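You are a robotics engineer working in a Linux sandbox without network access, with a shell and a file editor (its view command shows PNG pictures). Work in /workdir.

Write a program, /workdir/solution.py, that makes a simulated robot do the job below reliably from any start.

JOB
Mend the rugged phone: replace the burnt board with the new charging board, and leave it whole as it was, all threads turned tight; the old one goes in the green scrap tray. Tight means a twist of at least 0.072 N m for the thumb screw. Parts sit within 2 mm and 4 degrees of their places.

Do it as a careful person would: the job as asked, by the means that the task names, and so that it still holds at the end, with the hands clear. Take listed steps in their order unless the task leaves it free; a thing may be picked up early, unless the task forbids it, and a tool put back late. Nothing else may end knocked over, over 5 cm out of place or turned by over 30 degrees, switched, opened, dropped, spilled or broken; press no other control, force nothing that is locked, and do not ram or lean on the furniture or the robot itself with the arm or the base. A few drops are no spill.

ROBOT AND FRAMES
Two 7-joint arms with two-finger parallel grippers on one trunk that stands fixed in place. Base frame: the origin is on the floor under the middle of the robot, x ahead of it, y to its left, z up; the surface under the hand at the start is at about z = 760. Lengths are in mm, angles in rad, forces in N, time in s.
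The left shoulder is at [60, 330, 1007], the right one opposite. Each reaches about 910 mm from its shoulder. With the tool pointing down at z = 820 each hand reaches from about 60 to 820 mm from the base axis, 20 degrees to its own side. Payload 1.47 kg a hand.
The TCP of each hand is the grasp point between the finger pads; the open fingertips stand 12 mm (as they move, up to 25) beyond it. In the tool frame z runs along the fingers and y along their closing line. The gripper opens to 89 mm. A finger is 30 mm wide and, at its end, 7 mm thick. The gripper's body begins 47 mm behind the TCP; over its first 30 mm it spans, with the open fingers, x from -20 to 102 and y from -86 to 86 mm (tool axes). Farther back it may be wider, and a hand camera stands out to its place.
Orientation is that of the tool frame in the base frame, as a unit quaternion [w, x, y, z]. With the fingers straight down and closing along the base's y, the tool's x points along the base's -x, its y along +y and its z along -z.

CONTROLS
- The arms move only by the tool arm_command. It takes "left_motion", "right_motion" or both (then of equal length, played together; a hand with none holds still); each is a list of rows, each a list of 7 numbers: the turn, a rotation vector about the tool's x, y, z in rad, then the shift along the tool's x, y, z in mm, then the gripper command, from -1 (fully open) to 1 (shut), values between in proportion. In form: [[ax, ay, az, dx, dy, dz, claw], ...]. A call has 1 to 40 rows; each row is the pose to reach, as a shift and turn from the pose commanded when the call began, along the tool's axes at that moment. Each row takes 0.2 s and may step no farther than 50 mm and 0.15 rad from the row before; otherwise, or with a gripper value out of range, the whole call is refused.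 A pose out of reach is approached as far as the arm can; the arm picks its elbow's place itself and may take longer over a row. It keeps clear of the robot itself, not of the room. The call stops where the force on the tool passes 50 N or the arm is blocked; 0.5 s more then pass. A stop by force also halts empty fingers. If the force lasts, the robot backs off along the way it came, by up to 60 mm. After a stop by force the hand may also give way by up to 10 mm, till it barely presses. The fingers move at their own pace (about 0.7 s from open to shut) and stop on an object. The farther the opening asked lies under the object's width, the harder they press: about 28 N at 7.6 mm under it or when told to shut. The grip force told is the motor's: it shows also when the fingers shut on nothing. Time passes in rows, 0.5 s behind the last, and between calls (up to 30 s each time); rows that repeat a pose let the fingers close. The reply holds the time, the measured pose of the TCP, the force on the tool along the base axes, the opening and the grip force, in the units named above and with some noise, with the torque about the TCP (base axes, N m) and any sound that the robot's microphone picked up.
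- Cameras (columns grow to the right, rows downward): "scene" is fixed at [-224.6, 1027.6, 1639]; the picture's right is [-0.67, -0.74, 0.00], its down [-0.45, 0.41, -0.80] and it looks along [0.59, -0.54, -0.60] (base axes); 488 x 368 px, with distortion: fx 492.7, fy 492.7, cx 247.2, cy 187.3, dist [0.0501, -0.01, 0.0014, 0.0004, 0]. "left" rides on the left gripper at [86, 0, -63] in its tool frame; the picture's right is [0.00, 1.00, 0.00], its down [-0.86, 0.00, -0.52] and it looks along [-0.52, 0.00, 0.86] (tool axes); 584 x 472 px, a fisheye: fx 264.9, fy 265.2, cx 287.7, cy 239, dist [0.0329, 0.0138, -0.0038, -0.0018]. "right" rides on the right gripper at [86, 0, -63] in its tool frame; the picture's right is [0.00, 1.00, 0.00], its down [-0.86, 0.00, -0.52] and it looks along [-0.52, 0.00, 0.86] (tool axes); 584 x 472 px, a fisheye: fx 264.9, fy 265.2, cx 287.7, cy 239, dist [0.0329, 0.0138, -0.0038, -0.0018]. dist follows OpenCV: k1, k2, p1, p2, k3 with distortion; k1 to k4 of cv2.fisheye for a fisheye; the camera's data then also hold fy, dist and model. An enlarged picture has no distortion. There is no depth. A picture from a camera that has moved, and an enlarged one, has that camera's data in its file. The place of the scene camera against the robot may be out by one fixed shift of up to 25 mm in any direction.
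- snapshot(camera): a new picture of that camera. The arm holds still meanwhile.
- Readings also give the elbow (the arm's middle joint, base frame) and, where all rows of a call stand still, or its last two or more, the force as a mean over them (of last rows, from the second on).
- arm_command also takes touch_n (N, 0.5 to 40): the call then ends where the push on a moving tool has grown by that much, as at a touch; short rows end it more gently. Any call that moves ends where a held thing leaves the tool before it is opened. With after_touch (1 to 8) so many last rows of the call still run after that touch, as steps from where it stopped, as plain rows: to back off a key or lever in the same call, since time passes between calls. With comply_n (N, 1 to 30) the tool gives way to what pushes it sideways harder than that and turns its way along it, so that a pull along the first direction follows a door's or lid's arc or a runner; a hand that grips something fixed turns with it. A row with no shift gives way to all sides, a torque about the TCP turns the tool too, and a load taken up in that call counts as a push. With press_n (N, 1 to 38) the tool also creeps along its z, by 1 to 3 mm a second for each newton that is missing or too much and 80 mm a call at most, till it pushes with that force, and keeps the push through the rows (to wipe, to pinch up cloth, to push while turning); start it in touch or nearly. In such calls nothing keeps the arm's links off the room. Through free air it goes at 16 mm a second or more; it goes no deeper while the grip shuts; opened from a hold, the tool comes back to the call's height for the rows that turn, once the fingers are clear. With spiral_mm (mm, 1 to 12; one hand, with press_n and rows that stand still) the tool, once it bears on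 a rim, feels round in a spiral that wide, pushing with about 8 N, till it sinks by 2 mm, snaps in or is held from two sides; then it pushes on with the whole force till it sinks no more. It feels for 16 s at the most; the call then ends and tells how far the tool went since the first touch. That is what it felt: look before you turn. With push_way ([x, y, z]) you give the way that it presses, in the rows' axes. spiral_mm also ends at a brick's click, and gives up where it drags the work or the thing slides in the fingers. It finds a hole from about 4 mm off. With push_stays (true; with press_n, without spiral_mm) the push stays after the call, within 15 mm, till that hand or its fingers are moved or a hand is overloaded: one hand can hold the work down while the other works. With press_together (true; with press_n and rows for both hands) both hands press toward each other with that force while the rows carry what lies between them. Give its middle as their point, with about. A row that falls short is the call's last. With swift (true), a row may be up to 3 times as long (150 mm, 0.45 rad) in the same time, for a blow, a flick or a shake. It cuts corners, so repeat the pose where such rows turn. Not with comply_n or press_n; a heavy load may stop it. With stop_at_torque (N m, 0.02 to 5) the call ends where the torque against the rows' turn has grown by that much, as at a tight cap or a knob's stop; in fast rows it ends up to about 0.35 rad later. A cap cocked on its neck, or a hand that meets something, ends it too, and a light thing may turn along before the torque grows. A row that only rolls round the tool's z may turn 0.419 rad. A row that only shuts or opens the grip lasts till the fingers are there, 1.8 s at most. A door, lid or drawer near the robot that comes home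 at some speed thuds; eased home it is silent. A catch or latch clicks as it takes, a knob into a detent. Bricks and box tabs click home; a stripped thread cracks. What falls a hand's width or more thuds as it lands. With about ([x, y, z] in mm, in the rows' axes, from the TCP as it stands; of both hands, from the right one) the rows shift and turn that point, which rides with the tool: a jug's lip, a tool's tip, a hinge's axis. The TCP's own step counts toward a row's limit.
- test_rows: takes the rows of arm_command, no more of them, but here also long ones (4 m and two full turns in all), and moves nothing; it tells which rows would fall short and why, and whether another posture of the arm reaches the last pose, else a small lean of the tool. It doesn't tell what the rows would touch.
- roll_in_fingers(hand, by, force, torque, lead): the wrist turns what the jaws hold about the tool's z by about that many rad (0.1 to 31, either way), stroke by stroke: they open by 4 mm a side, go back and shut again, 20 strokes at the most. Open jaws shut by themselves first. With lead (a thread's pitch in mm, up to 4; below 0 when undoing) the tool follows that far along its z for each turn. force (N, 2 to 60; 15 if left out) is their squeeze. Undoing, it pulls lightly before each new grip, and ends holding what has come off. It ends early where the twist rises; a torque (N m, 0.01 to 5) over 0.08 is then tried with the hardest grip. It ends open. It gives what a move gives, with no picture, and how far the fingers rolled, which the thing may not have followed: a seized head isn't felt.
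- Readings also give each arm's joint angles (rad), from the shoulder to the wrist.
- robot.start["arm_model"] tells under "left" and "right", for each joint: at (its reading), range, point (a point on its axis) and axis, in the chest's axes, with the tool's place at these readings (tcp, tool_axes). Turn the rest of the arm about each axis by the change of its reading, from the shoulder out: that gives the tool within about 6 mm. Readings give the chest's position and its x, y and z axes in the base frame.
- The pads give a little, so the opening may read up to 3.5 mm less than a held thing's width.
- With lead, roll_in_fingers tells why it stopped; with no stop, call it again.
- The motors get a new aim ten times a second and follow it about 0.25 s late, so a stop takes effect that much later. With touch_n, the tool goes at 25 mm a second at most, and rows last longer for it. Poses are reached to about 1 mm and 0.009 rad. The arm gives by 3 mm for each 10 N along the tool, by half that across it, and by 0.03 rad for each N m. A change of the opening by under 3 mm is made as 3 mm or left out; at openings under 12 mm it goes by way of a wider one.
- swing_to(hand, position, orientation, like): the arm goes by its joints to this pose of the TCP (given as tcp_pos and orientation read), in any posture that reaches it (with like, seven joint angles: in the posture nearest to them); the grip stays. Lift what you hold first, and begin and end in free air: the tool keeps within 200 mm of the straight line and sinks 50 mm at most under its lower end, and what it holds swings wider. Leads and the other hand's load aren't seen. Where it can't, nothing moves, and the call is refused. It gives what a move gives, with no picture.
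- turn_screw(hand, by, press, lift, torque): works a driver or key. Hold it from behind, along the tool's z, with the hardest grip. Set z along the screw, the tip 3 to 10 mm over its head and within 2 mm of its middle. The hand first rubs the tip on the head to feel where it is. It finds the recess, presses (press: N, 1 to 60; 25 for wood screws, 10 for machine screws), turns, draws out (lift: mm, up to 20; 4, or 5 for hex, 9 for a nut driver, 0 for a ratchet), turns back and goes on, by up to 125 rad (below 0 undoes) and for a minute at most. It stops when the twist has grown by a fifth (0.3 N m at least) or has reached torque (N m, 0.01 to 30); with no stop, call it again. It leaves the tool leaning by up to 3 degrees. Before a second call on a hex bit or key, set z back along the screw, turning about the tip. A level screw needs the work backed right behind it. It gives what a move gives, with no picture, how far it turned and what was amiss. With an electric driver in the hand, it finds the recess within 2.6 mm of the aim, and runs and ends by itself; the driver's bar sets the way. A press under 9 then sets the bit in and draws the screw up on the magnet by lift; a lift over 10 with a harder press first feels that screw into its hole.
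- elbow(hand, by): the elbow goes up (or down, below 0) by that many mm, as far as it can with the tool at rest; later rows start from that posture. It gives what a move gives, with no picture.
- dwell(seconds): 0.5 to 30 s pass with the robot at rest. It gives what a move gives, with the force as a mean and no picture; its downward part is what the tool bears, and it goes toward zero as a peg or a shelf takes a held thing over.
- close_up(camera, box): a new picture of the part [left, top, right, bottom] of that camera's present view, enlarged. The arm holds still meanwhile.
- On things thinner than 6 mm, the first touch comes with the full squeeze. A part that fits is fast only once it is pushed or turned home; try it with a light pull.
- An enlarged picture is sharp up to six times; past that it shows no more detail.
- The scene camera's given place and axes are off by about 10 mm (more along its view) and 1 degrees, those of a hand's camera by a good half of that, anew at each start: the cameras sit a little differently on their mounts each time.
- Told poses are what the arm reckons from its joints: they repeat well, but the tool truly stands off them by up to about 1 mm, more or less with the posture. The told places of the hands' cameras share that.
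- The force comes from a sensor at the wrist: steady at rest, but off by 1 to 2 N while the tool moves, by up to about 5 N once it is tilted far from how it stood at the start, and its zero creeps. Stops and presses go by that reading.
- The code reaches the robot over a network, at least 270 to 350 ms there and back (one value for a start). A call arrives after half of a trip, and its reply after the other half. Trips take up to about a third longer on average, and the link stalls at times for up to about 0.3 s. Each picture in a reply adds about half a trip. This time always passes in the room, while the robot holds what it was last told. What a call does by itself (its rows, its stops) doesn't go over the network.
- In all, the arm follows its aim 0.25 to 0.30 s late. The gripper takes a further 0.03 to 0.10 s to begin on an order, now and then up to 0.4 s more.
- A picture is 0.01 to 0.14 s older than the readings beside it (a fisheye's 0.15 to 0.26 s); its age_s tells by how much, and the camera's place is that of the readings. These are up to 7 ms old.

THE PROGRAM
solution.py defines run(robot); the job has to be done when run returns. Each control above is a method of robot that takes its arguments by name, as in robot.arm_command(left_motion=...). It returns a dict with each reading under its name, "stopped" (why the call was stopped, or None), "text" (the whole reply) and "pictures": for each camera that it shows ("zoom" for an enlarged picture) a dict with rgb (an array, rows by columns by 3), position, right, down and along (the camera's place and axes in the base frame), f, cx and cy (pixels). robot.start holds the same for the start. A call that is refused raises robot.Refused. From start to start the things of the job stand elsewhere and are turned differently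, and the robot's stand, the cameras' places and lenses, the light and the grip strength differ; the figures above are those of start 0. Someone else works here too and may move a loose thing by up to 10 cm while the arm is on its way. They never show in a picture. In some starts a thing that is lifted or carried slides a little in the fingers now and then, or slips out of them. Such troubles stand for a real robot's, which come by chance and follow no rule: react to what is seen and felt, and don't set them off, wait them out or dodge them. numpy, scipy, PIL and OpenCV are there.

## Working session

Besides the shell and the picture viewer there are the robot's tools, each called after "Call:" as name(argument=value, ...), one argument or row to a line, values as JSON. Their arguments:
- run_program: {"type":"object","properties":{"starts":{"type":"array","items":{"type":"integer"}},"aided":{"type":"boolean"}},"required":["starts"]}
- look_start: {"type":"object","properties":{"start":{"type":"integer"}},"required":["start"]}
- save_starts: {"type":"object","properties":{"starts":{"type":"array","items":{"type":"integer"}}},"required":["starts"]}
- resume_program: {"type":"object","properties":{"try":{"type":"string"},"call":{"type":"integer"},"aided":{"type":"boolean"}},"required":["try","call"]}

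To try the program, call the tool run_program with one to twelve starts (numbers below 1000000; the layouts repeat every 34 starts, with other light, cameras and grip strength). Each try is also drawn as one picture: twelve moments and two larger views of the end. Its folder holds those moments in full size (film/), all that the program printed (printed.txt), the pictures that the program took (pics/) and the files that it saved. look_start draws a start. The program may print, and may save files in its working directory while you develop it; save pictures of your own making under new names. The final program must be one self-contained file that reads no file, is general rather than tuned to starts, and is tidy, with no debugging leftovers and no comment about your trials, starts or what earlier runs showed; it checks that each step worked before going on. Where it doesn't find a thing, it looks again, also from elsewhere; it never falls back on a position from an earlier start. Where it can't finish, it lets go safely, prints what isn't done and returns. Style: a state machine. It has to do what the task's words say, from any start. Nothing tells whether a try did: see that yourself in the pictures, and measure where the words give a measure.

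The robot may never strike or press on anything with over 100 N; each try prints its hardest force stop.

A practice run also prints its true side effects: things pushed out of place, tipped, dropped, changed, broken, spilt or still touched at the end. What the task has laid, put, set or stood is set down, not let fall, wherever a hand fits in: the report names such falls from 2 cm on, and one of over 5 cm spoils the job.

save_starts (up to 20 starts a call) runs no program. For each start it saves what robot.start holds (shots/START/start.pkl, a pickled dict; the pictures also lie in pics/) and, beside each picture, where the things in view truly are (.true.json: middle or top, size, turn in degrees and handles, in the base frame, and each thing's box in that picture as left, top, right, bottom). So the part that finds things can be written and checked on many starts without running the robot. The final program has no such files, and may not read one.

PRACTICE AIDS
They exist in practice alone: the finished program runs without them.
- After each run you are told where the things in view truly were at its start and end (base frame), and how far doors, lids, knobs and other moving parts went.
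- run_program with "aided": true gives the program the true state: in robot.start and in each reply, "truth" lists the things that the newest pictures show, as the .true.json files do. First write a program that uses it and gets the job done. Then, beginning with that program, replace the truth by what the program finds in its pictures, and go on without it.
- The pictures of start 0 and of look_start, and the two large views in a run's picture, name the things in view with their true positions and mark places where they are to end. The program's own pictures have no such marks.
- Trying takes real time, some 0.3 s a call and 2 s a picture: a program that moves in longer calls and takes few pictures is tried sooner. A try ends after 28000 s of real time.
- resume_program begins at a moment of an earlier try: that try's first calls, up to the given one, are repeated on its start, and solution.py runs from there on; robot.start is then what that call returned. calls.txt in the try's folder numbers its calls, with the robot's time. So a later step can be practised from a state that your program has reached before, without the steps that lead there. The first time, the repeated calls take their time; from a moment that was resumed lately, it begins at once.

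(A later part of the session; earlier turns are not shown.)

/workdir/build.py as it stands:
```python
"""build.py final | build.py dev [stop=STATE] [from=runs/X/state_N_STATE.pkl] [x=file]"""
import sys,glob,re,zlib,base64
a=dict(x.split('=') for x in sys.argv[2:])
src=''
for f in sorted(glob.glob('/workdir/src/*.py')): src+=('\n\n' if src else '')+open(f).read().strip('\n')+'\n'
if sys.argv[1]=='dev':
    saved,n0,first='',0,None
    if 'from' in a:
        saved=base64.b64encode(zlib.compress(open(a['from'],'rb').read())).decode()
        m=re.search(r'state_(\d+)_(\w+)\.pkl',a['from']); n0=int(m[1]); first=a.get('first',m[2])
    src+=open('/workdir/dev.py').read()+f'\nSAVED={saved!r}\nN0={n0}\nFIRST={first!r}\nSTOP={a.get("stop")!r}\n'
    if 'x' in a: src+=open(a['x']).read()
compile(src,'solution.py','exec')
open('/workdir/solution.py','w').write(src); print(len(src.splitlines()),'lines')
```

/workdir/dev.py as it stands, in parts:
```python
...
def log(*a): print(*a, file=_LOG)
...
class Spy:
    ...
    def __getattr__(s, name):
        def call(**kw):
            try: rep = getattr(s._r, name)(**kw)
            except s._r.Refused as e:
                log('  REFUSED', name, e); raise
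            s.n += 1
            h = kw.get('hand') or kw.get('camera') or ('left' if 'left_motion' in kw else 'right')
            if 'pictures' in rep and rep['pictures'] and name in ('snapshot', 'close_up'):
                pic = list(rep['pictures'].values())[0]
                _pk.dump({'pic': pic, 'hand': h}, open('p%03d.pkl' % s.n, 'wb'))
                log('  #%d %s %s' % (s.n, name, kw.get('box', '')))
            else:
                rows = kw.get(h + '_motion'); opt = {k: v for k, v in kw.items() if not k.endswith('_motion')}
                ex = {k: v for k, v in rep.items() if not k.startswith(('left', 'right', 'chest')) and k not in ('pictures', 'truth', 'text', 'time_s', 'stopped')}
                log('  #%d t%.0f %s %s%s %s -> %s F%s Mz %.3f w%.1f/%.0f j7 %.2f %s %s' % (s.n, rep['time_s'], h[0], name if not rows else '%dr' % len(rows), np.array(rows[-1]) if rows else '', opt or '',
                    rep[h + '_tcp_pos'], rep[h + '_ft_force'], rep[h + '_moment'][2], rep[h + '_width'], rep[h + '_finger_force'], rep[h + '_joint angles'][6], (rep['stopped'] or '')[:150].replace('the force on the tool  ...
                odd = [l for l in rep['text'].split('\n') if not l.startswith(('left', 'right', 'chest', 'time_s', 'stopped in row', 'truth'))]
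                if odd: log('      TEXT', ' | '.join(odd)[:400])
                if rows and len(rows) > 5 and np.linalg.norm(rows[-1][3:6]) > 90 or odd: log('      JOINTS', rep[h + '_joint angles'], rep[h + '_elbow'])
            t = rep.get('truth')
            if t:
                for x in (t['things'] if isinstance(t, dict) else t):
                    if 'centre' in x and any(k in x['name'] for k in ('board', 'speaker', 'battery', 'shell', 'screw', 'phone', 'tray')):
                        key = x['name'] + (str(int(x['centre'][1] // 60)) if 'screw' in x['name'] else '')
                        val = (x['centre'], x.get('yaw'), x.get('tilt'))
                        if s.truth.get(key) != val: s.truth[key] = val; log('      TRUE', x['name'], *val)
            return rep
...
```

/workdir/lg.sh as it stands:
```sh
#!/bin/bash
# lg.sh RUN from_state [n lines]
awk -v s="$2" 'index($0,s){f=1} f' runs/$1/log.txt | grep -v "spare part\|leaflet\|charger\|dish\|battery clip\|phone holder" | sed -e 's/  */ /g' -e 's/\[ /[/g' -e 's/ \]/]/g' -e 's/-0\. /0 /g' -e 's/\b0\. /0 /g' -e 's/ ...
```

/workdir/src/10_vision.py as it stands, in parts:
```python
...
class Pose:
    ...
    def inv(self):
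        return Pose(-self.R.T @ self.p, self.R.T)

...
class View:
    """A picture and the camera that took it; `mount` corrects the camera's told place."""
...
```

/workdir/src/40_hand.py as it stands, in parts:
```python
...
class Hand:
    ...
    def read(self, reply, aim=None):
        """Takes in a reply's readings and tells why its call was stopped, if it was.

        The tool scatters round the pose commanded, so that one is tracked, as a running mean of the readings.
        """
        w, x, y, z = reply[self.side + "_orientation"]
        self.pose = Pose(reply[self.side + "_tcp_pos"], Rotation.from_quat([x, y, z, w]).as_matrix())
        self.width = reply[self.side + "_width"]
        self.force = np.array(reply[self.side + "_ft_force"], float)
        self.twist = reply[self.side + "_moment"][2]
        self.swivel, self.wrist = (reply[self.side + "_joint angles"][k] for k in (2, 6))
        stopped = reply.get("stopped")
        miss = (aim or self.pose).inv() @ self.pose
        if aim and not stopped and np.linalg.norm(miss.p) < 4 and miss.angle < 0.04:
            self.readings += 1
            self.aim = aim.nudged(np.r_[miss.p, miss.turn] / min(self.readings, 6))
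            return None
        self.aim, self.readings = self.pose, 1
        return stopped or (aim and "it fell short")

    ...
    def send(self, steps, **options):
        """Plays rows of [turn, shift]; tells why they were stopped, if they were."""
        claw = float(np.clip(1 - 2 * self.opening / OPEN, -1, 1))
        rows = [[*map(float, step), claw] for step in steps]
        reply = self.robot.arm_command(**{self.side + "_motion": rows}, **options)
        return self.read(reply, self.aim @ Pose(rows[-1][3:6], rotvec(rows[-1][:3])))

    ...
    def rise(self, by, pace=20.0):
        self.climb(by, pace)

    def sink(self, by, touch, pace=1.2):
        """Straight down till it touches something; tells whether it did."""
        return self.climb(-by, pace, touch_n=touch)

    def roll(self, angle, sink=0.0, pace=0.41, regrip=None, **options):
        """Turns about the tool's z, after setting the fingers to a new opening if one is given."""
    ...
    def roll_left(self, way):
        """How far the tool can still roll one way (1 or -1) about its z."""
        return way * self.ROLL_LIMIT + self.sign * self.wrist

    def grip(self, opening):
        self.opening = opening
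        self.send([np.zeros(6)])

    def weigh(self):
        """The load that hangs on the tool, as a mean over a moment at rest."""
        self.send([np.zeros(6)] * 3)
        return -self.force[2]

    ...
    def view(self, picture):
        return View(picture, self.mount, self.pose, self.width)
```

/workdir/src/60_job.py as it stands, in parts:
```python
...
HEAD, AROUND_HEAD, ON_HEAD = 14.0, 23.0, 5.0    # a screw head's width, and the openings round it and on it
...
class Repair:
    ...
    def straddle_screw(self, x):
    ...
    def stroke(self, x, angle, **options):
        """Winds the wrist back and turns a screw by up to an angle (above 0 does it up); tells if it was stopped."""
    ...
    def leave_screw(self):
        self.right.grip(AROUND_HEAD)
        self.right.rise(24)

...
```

```bash
cd /workdir
python3 - <<'E'
def sub(f,a,b,n=1):
    s=open(f).read(); assert s.count(a)>=1,(f,a); open(f,'w').write(s.replace(a,b,n))
sub('src/40_hand.py','''        return View(picture, self.mount, self.pose, self.width)''','''        """A picture of this hand's camera; its place also tells where the tool has come to rest."""
        self.pose = View(picture).told @ self.eye.inv()
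        return View(picture, self.mount, self.pose, self.width)''')
sub('src/40_hand.py','''self.send([np.zeros(6)] * 3)''','''self.send([np.zeros(6)] * 4)''')
sub('src/40_hand.py','''        self.force = np.array(reply[self.side + "_ft_force"], float)
''','''        self.force = np.array(reply.get(self.side + "_mean force", reply[self.side + "_ft_force"]), float)
''')
sub('dev.py',"rep[h + '_ft_force'], rep[h + '_moment'][2]","rep.get(h + '_mean force', rep[h + '_ft_force']), rep[h + '_moment'][2]")
sub('dev.py',"Mz %.3f","Mz %.2f")
E
cat > xe.py <<'E'
def experiment(job, spy):
    h = job.right
    x = -77.0; job.undone[x] = 30.0
    job.straddle_screw(x)
    job.stroke(x, 3.0)
    job.stroke(x, -9)
    idle = h.weigh(); h.rise(2, pace=1); log('PULL', h.weigh() - idle); h.sink(2, touch=2, pace=1)
    job.stroke(x, -9)
    idle = h.weigh(); h.rise(2, pace=1); log('PULL', h.weigh() - idle); h.sink(2, touch=2, pace=1)
    job.leave_screw()
    x = 77.0; job.undone[x] = 30.0
    job.straddle_screw(x)
    for k in range(5): job.stroke(x, 5.0, stop_at_torque=0.05)
    h.roll(h.roll_left(-1), regrip=AROUND_HEAD)
    h.read(spy.roll_in_fingers(hand='right', by=16.0, torque=0.1, lead=0.7))
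    h.grip(ON_HEAD); h.weigh()
    for k in range(10): h.roll(0.015); h.weigh()
    for k in range(3): h.roll(0.1)
    h.grip(AROUND_HEAD)
    for t in (0.13, 0.17, 0.22, 0.3, 0.45):
        h.roll(h.roll_left(-1), regrip=AROUND_HEAD)
        r = spy.roll_in_fingers(hand='right', by=3.0, torque=t, lead=0.7); h.read(r); log('ROLLED', t, r['fingers rolled'], r['strokes'], r['stopped'])
    job.leave_screw()
E
python3 build.py dev from=runs/016_start2/state_109_UNSCREW.pkl x=xe.py
```

```text
1431 lines
```

Call:
resume_program(
  try="016_start2",
  call=109,
  aided=true,
)

```text
start 2: the program ran to its end; ended at 501 s after 75 calls; force stops 0; side effects: none; picture: runs/017_start2/film.png
truly, at the start (base frame, mm): phone holder middle [623.0, 0.0, 769.0], turned -110.0 degrees; rugged phone middle [623.0, 0.0, 783.0], turned -110.0 degrees; charging board middle [796.0, 286.0, 774.0], turned -103.0 degrees; back shell middle [623.0, 0.0, 794.0], turned -110.0 degrees; thumb screw middle [650.0, 73.0, 797.0], turned -110.0 degrees; thumb screw middle [597.0, -72.0, 797.0], turned -110.0 degrees; green scrap tray top [634.0, 258.0, 764.0], turned -100.0 degrees; scrap tray middle [634.0, 258.0, 772.0], turned -100.0 degrees; red cloth middle [709.0, -368.0, 786.0], its own corners [[718.0, -289.0, 762.0], [730.0, -373.0, 775.0], [659.0, -437.0, 760.0], [639.0, -471.0, 812.0]], 22% lying open
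truly, at the end (base frame, mm): phone holder middle [623.0, 0.0, 769.0], turned -110.0 degrees; rugged phone middle [624.0, 1.0, 783.0], turned -110.0 degrees; charging board middle [592.0, -186.0, 763.0], turned -118.0 degrees; back shell middle [624.0, 0.0, 794.0], turned -110.0 degrees; thumb screw middle [650.0, 73.0, 800.0], turned -65.0 degrees; thumb screw middle [597.0, -72.0, 797.0], turned 110.0 degrees; green scrap tray top [634.0, 258.0, 764.0], turned -100.0 degrees; screw dish middle [815.0, -225.0, 767.0], turned -90.0 degrees; red cloth middle [709.0, -368.0, 786.0], its own corners [[718.0, -289.0, 762.0], [730.0, -373.0, 775.0], [659.0, -437.0, 760.0], [639.0, -471.0, 812.0]], 22% lying open; scrap tray middle [634.0, 258.0, 772.0], turned -100.0 degrees; spare part tray middle [782.0, 253.0, 767.0], turned -103.0 degrees; temperature dial middle [913.0, -328.0, 790.0], turned to 0.0 degrees (shut 0.0, open 120.0); warming plate switch middle [922.0, -365.0, 791.0], turned to -12.0 degrees (shut -12.0, open 12.0)
truly, parts that move: temperature dial turns from 0 (shut) to 120 (open) degrees: 0 at the start, 0 to 0 on the way, 0 at the end; charger switch turns from -12 (shut) to 12 (open) degrees: -12 at the start, -12 to -12 on the way, -12 at the end; warming plate switch turns from -12 (shut) to 12 (open) degrees: -12 at the start, -12 to -12 on the way, -12 at the end; wallet flap turns from 178 (shut) to 0 (open) degrees: 0 at the start, 0 to 0 on the way, 0 at the end; tweezer leg turns from 0 (shut) to 3 (open) degrees: -0 at the start, -0 to -0 on the way, -0 at the end
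```

```bash
cd /workdir; ./lg.sh 017_start2 "#113" 220 175 | grep -v "close_up\|TRUE rugged\|TRUE back\|fit\|JOINTS" | sed 's/-> \[[^]]*\]/>/; s/ j7.*//' | cut -c1-110
```

```text
 #113 t280 r 6r[0 0 0 0.1 -0.06 22.18 0.48] T4 > F[-0.7, 0.9, -0.6] Mz 0.00 w22.8/0
 #114 t282 r 7r[0 0 -2.23 0 0 0 0.48] > F[-0.3, 0.9, -0.6] Mz 0.00 w22.8/0
 #115 t285 r 9r[0 0 3. 0 0 0.33 0.89] > F[-0.5, 0.7, -0.6] Mz -0.01 w14.5/25
 TRUE thumb screw [650.0, 73.0, 800.0] 45.0 0
 TRUE thumb screw [597.0, -72.0, 800.0] 42.0 0
 #116 t288 r 8r[0 0 2.47 0 0 0 0.48] > F[-0.8, 0.8, -0.8] Mz 0.01 w22.8/0
 #117 t292 r 15r[0 0 -5.34 0 0 -0.59 0.89] > F[-1.5, 0.6, -1.2] Mz -0.01 w14.5/25
 TRUE thumb screw [650.0, 72.0, 801.0] -8.0 0
 TRUE thumb screw [598.0, -72.0, 800.0] 42.0 0
 #118 t294 r 4r[0 0 0 0 0 0 0.89] > F[-0.74, 0.79, -1.06] Mz 0.00 w14.5/25
 TRUE thumb screw [650.0, 73.0, 800.0] -9.0 0
 #119 t295 r 3r[0 0 0 0 0 -2. 0.89] > F[-1.0, 0.9, -0.6] Mz 0.00 w14.5/25
 TRUE thumb screw [650.0, 73.0, 802.0] -9.0 0
 #120 t297 r 4r[0 0 0 0 0 0 0.89] > F[-0.74, 0.89, -0.65] Mz 0.00 w14.5/25
PULL -0.41000000000000003
 #121 t298 r 3r[0 0 0 0 0 2. 0.89] T2 > F[-0.8, 0.9, -0.7] Mz 0.00 w14.5/25
 TRUE thumb screw [650.0, 73.0, 801.0] -9.0 0
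 #122 t302 r 14r[0 0 5.26 0 0 0 0.48] > F[-0.4, 0.8, -0.7] Mz 0.00 w22.8/0
 TRUE thumb screw [650.0, 73.0, 800.0] -8.0 0
 #123 t306 r 14r[0 0 -5.28 0 0 -0.59 0.89] > F[-0.6, 0.7, -0.8] Mz 0.00 w13.9/26
 TRUE thumb screw [650.0, 73.0, 801.0] -66.0 0
 TRUE thumb screw [597.0, -72.0, 800.0] 42.0 0
 #124 t308 r 4r[0 0 0 0 0 0 0.89] > F[-0.53, 0.79, -0.76] Mz 0.00 w13.9/26
 TRUE thumb screw [650.0, 73.0, 800.0] -66.0 0
 #125 t310 r 3r[0 0 0 0 0 -2. 0.89] > F[-0.1, 0.9, -0.7] Mz 0.00 w13.9/26
 TRUE thumb screw [650.0, 73.0, 802.0] -66.0 0
 #126 t311 r 4r[0 0 0 0 0 0 0.89] > F[-0.4, 0.94, -0.66] Mz 0.00 w13.9/26
PULL -0.09999999999999998
 #127 t313 r 3r[0 0 0 0 0 2. 0.89] T2 > F[-1.2, 1.6, -0.7] Mz 0.00 w13.9/25
 TRUE thumb screw [650.0, 72.0, 800.0] -66.0 0
 TRUE thumb screw [598.0, -72.0, 800.0] 42.0 0
 #128 t314 r 1r[0 0 0 0 0 0 0.48] > F[-0.59, 1.05, -0.62] Mz -0.01 w23.1/0
 #129 t315 r 2r[0 0 0 -0.03 0.04 -24. 0.48] > F[-0.3, 0.9, -0.6] Mz 0.01 w23.1/0
 #130 t320 r 17r[0 0 2.11 39.64 -65.74 -24.34 0.32] > F[-0.1, 0.4, -0.5] Mz 0.00 w30.0/0
 #132 t322 r 2r[0 0 0 -77.13 -0.06 27.28 0.48] > F[-0.5, 0.7, -0.5] Mz 0.00 w23.1/0
 #133 t324 r 6r[0 0 0 0.01 0.06 22.09 0.48] T4 > F[-0.2, 0.4, -0.6] Mz 0.00 w23.1/0
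 #134 t326 r 7r[0 0 -2.16 0 0 0 0.48] > F[0.1, 0.6, -0.5] Mz 0.01 w23.1/0
 #135 t330 r 14r[0 0 5. 0 0 0.56 0.89] {'stop_at_torque': 0.05} > F[-1.3, 1.1, -0.5] Mz 0.01 w14.5/24
 TRUE thumb screw [598.0, -72.0, 800.0] 116.0 0
 #136 t334 r 13r[0 0 -4.79 0 0 0 0.48] > F[-0.5, 0.7, 0.1] Mz 0.00 w22.8/0
 #137 t336 r 14r[0 0 5. 0 0 0.56 0.89] {'stop_at_torque': 0.05} > F[-0.4, 0.9, -0.1] Mz 0.01 w14.5/25
 TRUE thumb screw [597.0, -72.0, 800.0] 91.0 0
 #138 t337 r 3r[0 0 -0.78 0 0 0 0.48] > F[-0.5, 1.1, -0.3] Mz -0.01 w22.8/0
 #139 t338 r 1r[0 0 0 0.84 0.57 1.06 0.48] > F[-0.7, 0.7, -0.1] Mz 0.00 w22.8/0
 #140 t343 r 14r[0 0 5. 0 0 0.56 0.89] {'stop_at_torque': 0.05} > F[-0.4, 0.6, -0.7] Mz -0.01 w14.5/25
 TRUE thumb screw [597.0, -72.0, 799.0] 165.0 0
 #141 t347 r 13r[0 0 -4.64 0 0 0 0.48] > F[-0.3, 1.0, -0.3] Mz 0.00 w22.8/0
 #142 t352 r 14r[0 0 5. 0 0 0.56 0.89] {'stop_at_torque': 0.05} > F[-0.5, 0.4, 0.3] Mz -0.01 w14.5/25
 TRUE thumb screw [597.0, -72.0, 799.0] -121.0 0
 #143 t356 r 14r[0 0 -4.98 0 0 0 0.48] > F[-0.3, 0.9, -0.5] Mz 0.01 w23.1/0
 #144 t360 r 14r[0 0 5. 0 0 0.56 0.89] {'stop_at_torque': 0.05} > F[-0.8, 1.1, 0.1] Mz 0.01 w14.5/24
 TRUE thumb screw [597.0, -72.0, 798.0] -47.0 0
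 #145 t364 r 14r[0 0 -5. 0 0 0 0.48] > F[-0.3, 0.7, -0.1] Mz 0.00 w23.1/0
 #146 t401 r roll_in_fingers {'hand': 'right', 'by': 16.0, 'torque': 0.1, 'lead': 0.7} > F[-0.21, 0.25, -0.27]
 TEXT fingers rolled: 9.46 | strokes: 5 | stopped: the twist at the wrist rose to the torque asked for
 TRUE thumb screw [649.0, 73.0, 800.0] -65.0 0
 TRUE thumb screw [597.0, -72.0, 797.0] 133.0 0
 #147 t402 r 1r[0 0 0 0 0 0 0.89] > F[-0.13, 0.24, -0.22] Mz -0.03 w14.5/24
 #148 t404 r 4r[0 0 0 0 0 0 0.89] > F[0.02, 0.02, -0.15] Mz -0.02 w14.5/24
 #149 t405 r 1r[0 0 0.01 0 0 0 0.89] > F[-0.5, 0.0, 0.1] Mz 0.07 w14.5/25
 TRUE thumb screw [649.0, 73.0, 800.0] -66.0 0
 TRUE thumb screw [597.0, -72.0, 797.0] 132.0 0
 #150 t407 r 4r[0 0 0 0 0 0 0.89] > F[-0.29, 0.27, -0.28] Mz 0.02 w14.5/25
 TRUE thumb screw [650.0, 73.0, 800.0] -66.0 0
 #151 t408 r 1r[0 0 0.01 0 0 0 0.89] > F[-0.4, 0.4, -0.1] Mz 0.08 w14.5/25
 TRUE thumb screw [597.0, -72.0, 797.0] 131.0 0
 #152 t410 r 4r[0 0 0 0 0 0 0.89] > F[-0.36, 0.42, -0.36] Mz 0.02 w14.5/25
 #153 t411 r 1r[0 0 0.01 0 0 0 0.89] > F[-0.4, 0.7, -0.4] Mz 0.07 w14.5/24
 TRUE thumb screw [597.0, -72.0, 797.0] 130.0 0
 #154 t412 r 4r[0 0 0 0 0 0 0.89] > F[-0.39, 0.59, -0.39] Mz 0.02 w14.5/24
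 #155 t414 r 1r[0 0 0.01 0 0 0 0.89] > F[0.1, 0.5, -0.4] Mz 0.07 w14.5/25
 TRUE thumb screw [597.0, -72.0, 797.0] 129.0 0
 #156 t415 r 4r[0 0 0 0 0 0 0.89] > F[-0.06, 0.51, -0.21] Mz 0.03 w14.5/24
 #157 t416 r 1r[0 0 0.01 0 0 0 0.89] > F[0.1, 0.4, -0.2] Mz 0.13 w14.5/24
 #158 t418 r 4r[0 0 0 0 0 0 0.89] > F[-0.2, 0.5, -0.23] Mz 0.03 w14.5/24
 #159 t419 r 1r[0 0 0.01 0 0 0 0.89] > F[-0.7, 0.5, -0.5] Mz 0.08 w14.5/24
 TRUE thumb screw [597.0, -72.0, 797.0] 128.0 0
 #160 t421 r 4r[0 0 0 0 0 0 0.89] > F[-0.53, 0.68, -0.35] Mz 0.03 w14.5/24
 #161 t422 r 1r[0 0 0.01 0 0 0 0.89] > F[-0.6, 0.3, -0.5] Mz 0.12 w14.5/24
 TRUE thumb screw [597.0, -72.0, 797.0] 127.0 0
 #162 t424 r 4r[0 0 0 0 0 0 0.89] > F[-0.58, 0.53, -0.48] Mz 0.03 w14.5/24
 #163 t425 r 1r[0 0 0.01 0 0 0 0.89] > F[-0.1, 0.6, -0.5] Mz 0.09 w14.5/24
 TRUE thumb screw [597.0, -72.0, 797.0] 126.0 0
 #164 t426 r 4r[0 0 0 0 0 0 0.89] > F[-0.53, 0.71, -0.64] Mz 0.03 w14.5/24
 #165 t428 r 1r[0 0 0.01 0 0 0 0.89] > F[-0.3, 0.8, -0.7] Mz 0.09 w14.5/24
 #166 t429 r 4r[0 0 0 0 0 0 0.89] > F[-0.14, 0.96, -0.46] Mz 0.03 w14.5/25
 #167 t430 r 1r[0 0 0.01 0 0 0 0.89] > F[-0.4, 0.7, -0.4] Mz 0.12 w14.5/24
 #168 t432 r 4r[0 0 0 0 0 0 0.89] > F[-0.3, 0.72, -0.4] Mz 0.03 w14.5/24
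 TRUE thumb screw [597.0, -72.0, 797.0] 125.0 0
 #169 t433 r 1r[0 0 0.1 0 0 0 0.89] > F[-0.2, 0.7, -0.4] Mz 0.08 w14.5/24
 #170 t434 r 1r[0 0 0.1 0 0 0 0.89] > F[0.0, 0.4, -0.8] Mz 0.05 w14.5/23
 #171 t435 r 1r[0 0 0.1 0 0 0 0.89] > F[-0.1, 0.7, -0.6] Mz 0.14 w13.9/25
 #172 t436 r 1r[0 0 0 0 0 0 0.48] > F[-0.4, 0.69, -0.5] Mz -0.01 w23.1/0
 #173 t439 r 8r[0 0 -2.86 0 0 0 0.48] > F[-0.2, 0.7, 0.1] Mz -0.01 w23.1/0
 #174 t451 r roll_in_fingers {'hand': 'right', 'by': 3.0, 'torque': 0.13, 'lead': 0.7} > F[-0.07, 0.42, -0.7] 
 TEXT fingers rolled: 0.017 | strokes: 2 | stopped: the twist at the wrist rose to the torque asked for
 TRUE thumb screw [649.0, 73.0, 800.0] -65.0 0
 TRUE thumb screw [598.0, -72.0, 797.0] 126.0 0
ROLLED 0.13 0.017 2 the twist at the wrist rose to the torque asked for
 #175 t452 r 2r[0 0 -0.33 0 0 0 0.48] > F[-0.9, 0.7, -0.9] Mz -0.01 w22.1/0
 #176 t464 r roll_in_fingers {'hand': 'right', 'by': 3.0, 'torque': 0.17, 'lead': 0.7} > F[-0.28, 0.4, -0.53] 
 TEXT fingers rolled: 0.017 | strokes: 2 | stopped: the twist at the wrist rose to the torque asked for
 TRUE thumb screw [598.0, -72.0, 797.0] 118.0 0
ROLLED 0.17 0.017 2 the twist at the wrist rose to the torque asked for
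 #177 t465 r 2r[0 0 -0.13 0 0 0 0.48] > F[-0.6, 0.6, -0.4] Mz -0.01 w22.1/0
 #178 t474 r roll_in_fingers {'hand': 'right', 'by': 3.0, 'torque': 0.22, 'lead': 0.7} > F[0.15, 0.73, -0.77] 
 TEXT fingers rolled: 3.002 | strokes: 2
 TRUE thumb screw [650.0, 73.0, 800.0] -65.0 0
 TRUE thumb screw [597.0, -72.0, 797.0] 113.0 0
ROLLED 0.22 3.002 2 None
 #179 t477 r 8r[0 0 -2.74 0 0 0 0.48] > F[-0.4, -0.2, -0.5] Mz -0.01 w22.1/0
 #180 t487 r roll_in_fingers {'hand': 'right', 'by': 3.0, 'torque': 0.3, 'lead': 0.7} > F[0.04, 0.58, -0.62] M
 TEXT fingers rolled: 3.002 | strokes: 2
 TRUE thumb screw [597.0, -72.0, 797.0] 111.0 0
ROLLED 0.3 3.002 2 None
 #181 t490 r 9r[0 0 -2.98 0 0 0 0.48] > F[-0.4, 0.6, -0.9] Mz -0.01 w22.1/0
 #182 t498 r roll_in_fingers {'hand': 'right', 'by': 3.0, 'torque': 0.45, 'lead': 0.7} > F[-0.18, 0.52, -0.59]
 TEXT fingers rolled: 3.002 | strokes: 2
 TRUE thumb screw [597.0, -72.0, 797.0] 110.0 0
ROLLED 0.45 3.002 2 None
 #183 t499 r 1r[0 0 0 0 0 0 0.48] > F[-0.17, 0.45, -0.53] Mz 0.00 w22.1/0
 #184 t500 r 2r[0 0 0 -0.02 0.19 -24. 0.48] > F[-0.3, 0.5, -0.3] Mz 0.00 w22.1/0
```

```bash
cd /workdir && wc -l src/*.py dev.py build.py
```

```text
   16 src/00_head.py
  167 src/10_vision.py
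  167 src/20_match.py
   86 src/30_parts.py
  183 src/40_hand.py
   82 src/50_bench.py
  577 src/60_job.py
    2 src/90_run.py
  110 dev.py
   14 build.py
 1404 total
```

```bash
cd /workdir && cat src/00_head.py src/10_vision.py
```

```text
"""Replaces the burnt charging board of a rugged phone.

The left hand fetches the new board; the right hand opens the phone, swaps the boards and closes it again.
Every part is found in the hand cameras' pictures before it is taken and checked there after it is set down.
Lengths are in mm, angles in rad, forces in N.
"""
from collections import Counter, namedtuple
from enum import Enum
from itertools import combinations

import cv2
import numpy as np
from scipy import ndimage
from scipy.optimize import least_squares
from scipy.spatial.transform import Rotation

# ---------------------------------------------------------------- geometry

UP = np.array([0.0, 0.0, 1.0])
OPEN = 88.8


def tip_length(width):
    """How far the fingertips stand beyond the TCP at an opening."""
    return float(np.interp(width, (0, 14, 26, 40, 56, 72, OPEN), (24.5, 25.3, 25.3, 24.3, 22.1, 18.2, 12.2)))


def rot(axis, angle):
    return Rotation.from_euler(axis, angle).as_matrix()


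def rotvec(v):
    return Rotation.from_rotvec(v).as_matrix()


def pointing_down(yaw, lean=0.0):
    """Tool axes with the fingers down. A lean raises the camera's side and sends the fingertips towards it."""
    return rot("z", yaw) @ np.diag([-1.0, 1.0, -1.0]) @ rot("y", lean)


def wrap(angle):
    return (angle + np.pi) % (2 * np.pi) - np.pi


class Pose:
    """A rigid frame. `a @ b` chains two frames, `a(points)` maps points out of the frame."""

    def __init__(self, p=(0, 0, 0), R=None):
        self.p = np.array(p, float)
        self.R = np.eye(3) if R is None else np.array(R, float)

    @staticmethod
    def level(x, y, z, yaw=0.0):
        return Pose((x, y, z), rot("z", yaw))

    def __matmul__(self, other):
        return Pose(self(other.p), self.R @ other.R)

    def __call__(self, points):
        return np.asarray(points, float) @ self.R.T + self.p

    def inv(self):
        return Pose(-self.R.T @ self.p, self.R.T)

    def moved(self, shift):
        return Pose(self.p + shift, self.R)

    def at_height(self, z):
        return Pose((self.p[0], self.p[1], z), self.R)

    def level_frame(self):
        return Pose.level(*self.p, self.yaw)

    def nudged(self, six):
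        """Shifted and turned along its own axes by [dx, dy, dz, rx, ry, rz]."""
        return self @ Pose(six[:3], rotvec(six[3:]))

    @property
    def yaw(self):
        return float(np.arctan2(self.R[1, 0], self.R[0, 0]))

    @property
    def tilt(self):
        return float(np.arccos(np.clip(abs(self.R[2, 2]), 0, 1)))

    @property
    def turn(self):
        return Rotation.from_matrix(self.R).as_rotvec()

    @property
    def angle(self):
        return float(np.linalg.norm(self.turn))


def rectangle(x0, x1, y0, y1):
    return np.array([[x0, y0], [x1, y0], [x1, y1], [x0, y1]], float)


def chamfered(x0, x1, y0, y1, cut):
    return np.array([[x0, y0 + cut], [x0 + cut, y0], [x1 - cut, y0], [x1, y0 + cut],
                     [x1, y1 - cut], [x1 - cut, y1], [x0 + cut, y1], [x0, y1 - cut]], float)


def disc(x, y, radius, corners=20):
    a = np.arange(corners) * 2 * np.pi / corners
    return np.c_[x + radius * np.cos(a), y + radius * np.sin(a)]


def raised(outline, z):
    return np.c_[outline, np.full(len(outline), z)]


# ---------------------------------------------------------------- pictures

class View:
    """A picture and the camera that took it; `mount` corrects the camera's told place."""

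    def __init__(self, picture, mount=None, tool=None, width=OPEN):
        self.picture, self.tool, self.width = picture, tool, width
        self.rgb = np.asarray(picture["rgb"], np.float32)
        u, _, vt = np.linalg.svd(np.column_stack([picture[k] for k in ("right", "down", "along")]))
        self.told = Pose(picture["position"], u @ vt)
        self.camera = self.told @ (mount or Pose())

    def project(self, points, camera=None):
        x, y, z = np.atleast_2d((camera or self.camera).inv()(points)).T
        pic = self.picture
        if pic.get("model") == "fisheye":
            r = np.hypot(x, y) + 1e-9
            t = np.arctan2(r, z)
            scale = t * np.polyval([*pic["dist"][3::-1], 1], t * t) / r
        else:
            scale = 1 / np.maximum(z, 1e-3)
        return np.c_[pic["cx"] + pic["f"] * x * scale, pic["cy"] + pic.get("fy", pic["f"]) * y * scale]

    def inside(self, uv, margin=1):
        rows, columns = self.rgb.shape[:2]
        return ((uv[..., 0] >= margin) & (uv[..., 0] < columns - 1 - margin)
                & (uv[..., 1] >= margin) & (uv[..., 1] < rows - 1 - margin))

    def hidden(self, points):
        """Which points the hand's own fingers cover."""
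        covered = np.zeros(len(points), bool)
        if self.tool is None:
            return covered
        eye = self.tool.inv()(self.camera.p)
        rays = self.tool.inv()(points) - eye + 1e-9
        for side in (-1, 1):
            corners = np.array([[-16, side * (self.width / 2 - 0.5), -50],
                                [16, side * (self.width / 2 + 14), tip_length(self.width) + 1]])
            hits = (corners[:, None] - eye) / rays
            enter, leave = hits.min(0).max(1), hits.max(0).min(1)
            covered |= (enter < leave) & (enter < 1)
        return covered

    def pixels_per_mm(self, point):
        return self.picture["f"] / np.linalg.norm(point - self.camera.p)

    def plan(self, frame, half_x, half_y, step):
        return Plan(self, frame, half_x, half_y, step)


class Plan:
    """A view resampled onto the x-y plane of a frame: columns run along x, rows along y."""

    def __init__(self, view, frame, half_x, half_y, step):
        self.frame, self.step = frame, step
        self.middle = np.array([round(half_x / step), round(half_y / step)])
        columns, rows = np.meshgrid(np.arange(2 * self.middle[0] + 1), np.arange(2 * self.middle[1] + 1))
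        self.points = self.point(np.c_[columns.ravel(), rows.ravel()]).reshape(*rows.shape, 3)
        uv = view.project(self.points.reshape(-1, 3)).reshape(*rows.shape, 2).astype(np.float32)
        rgb = view.rgb
        blur = 0.4 * step * view.pixels_per_mm(frame.p)
        if blur > 0.5:
            rgb = cv2.GaussianBlur(rgb, (0, 0), blur)
        self.rgb = cv2.remap(rgb, uv[..., 0], uv[..., 1], cv2.INTER_LINEAR, borderMode=cv2.BORDER_REPLICATE)
        self.seen = view.inside(uv)

    def point(self, cells):
        return self.frame(raised((np.atleast_2d(cells) - self.middle) * self.step, 0))

    def cell(self, points):
        return np.atleast_2d(self.frame.inv()(points))[:, :2] / self.step + self.middle
```

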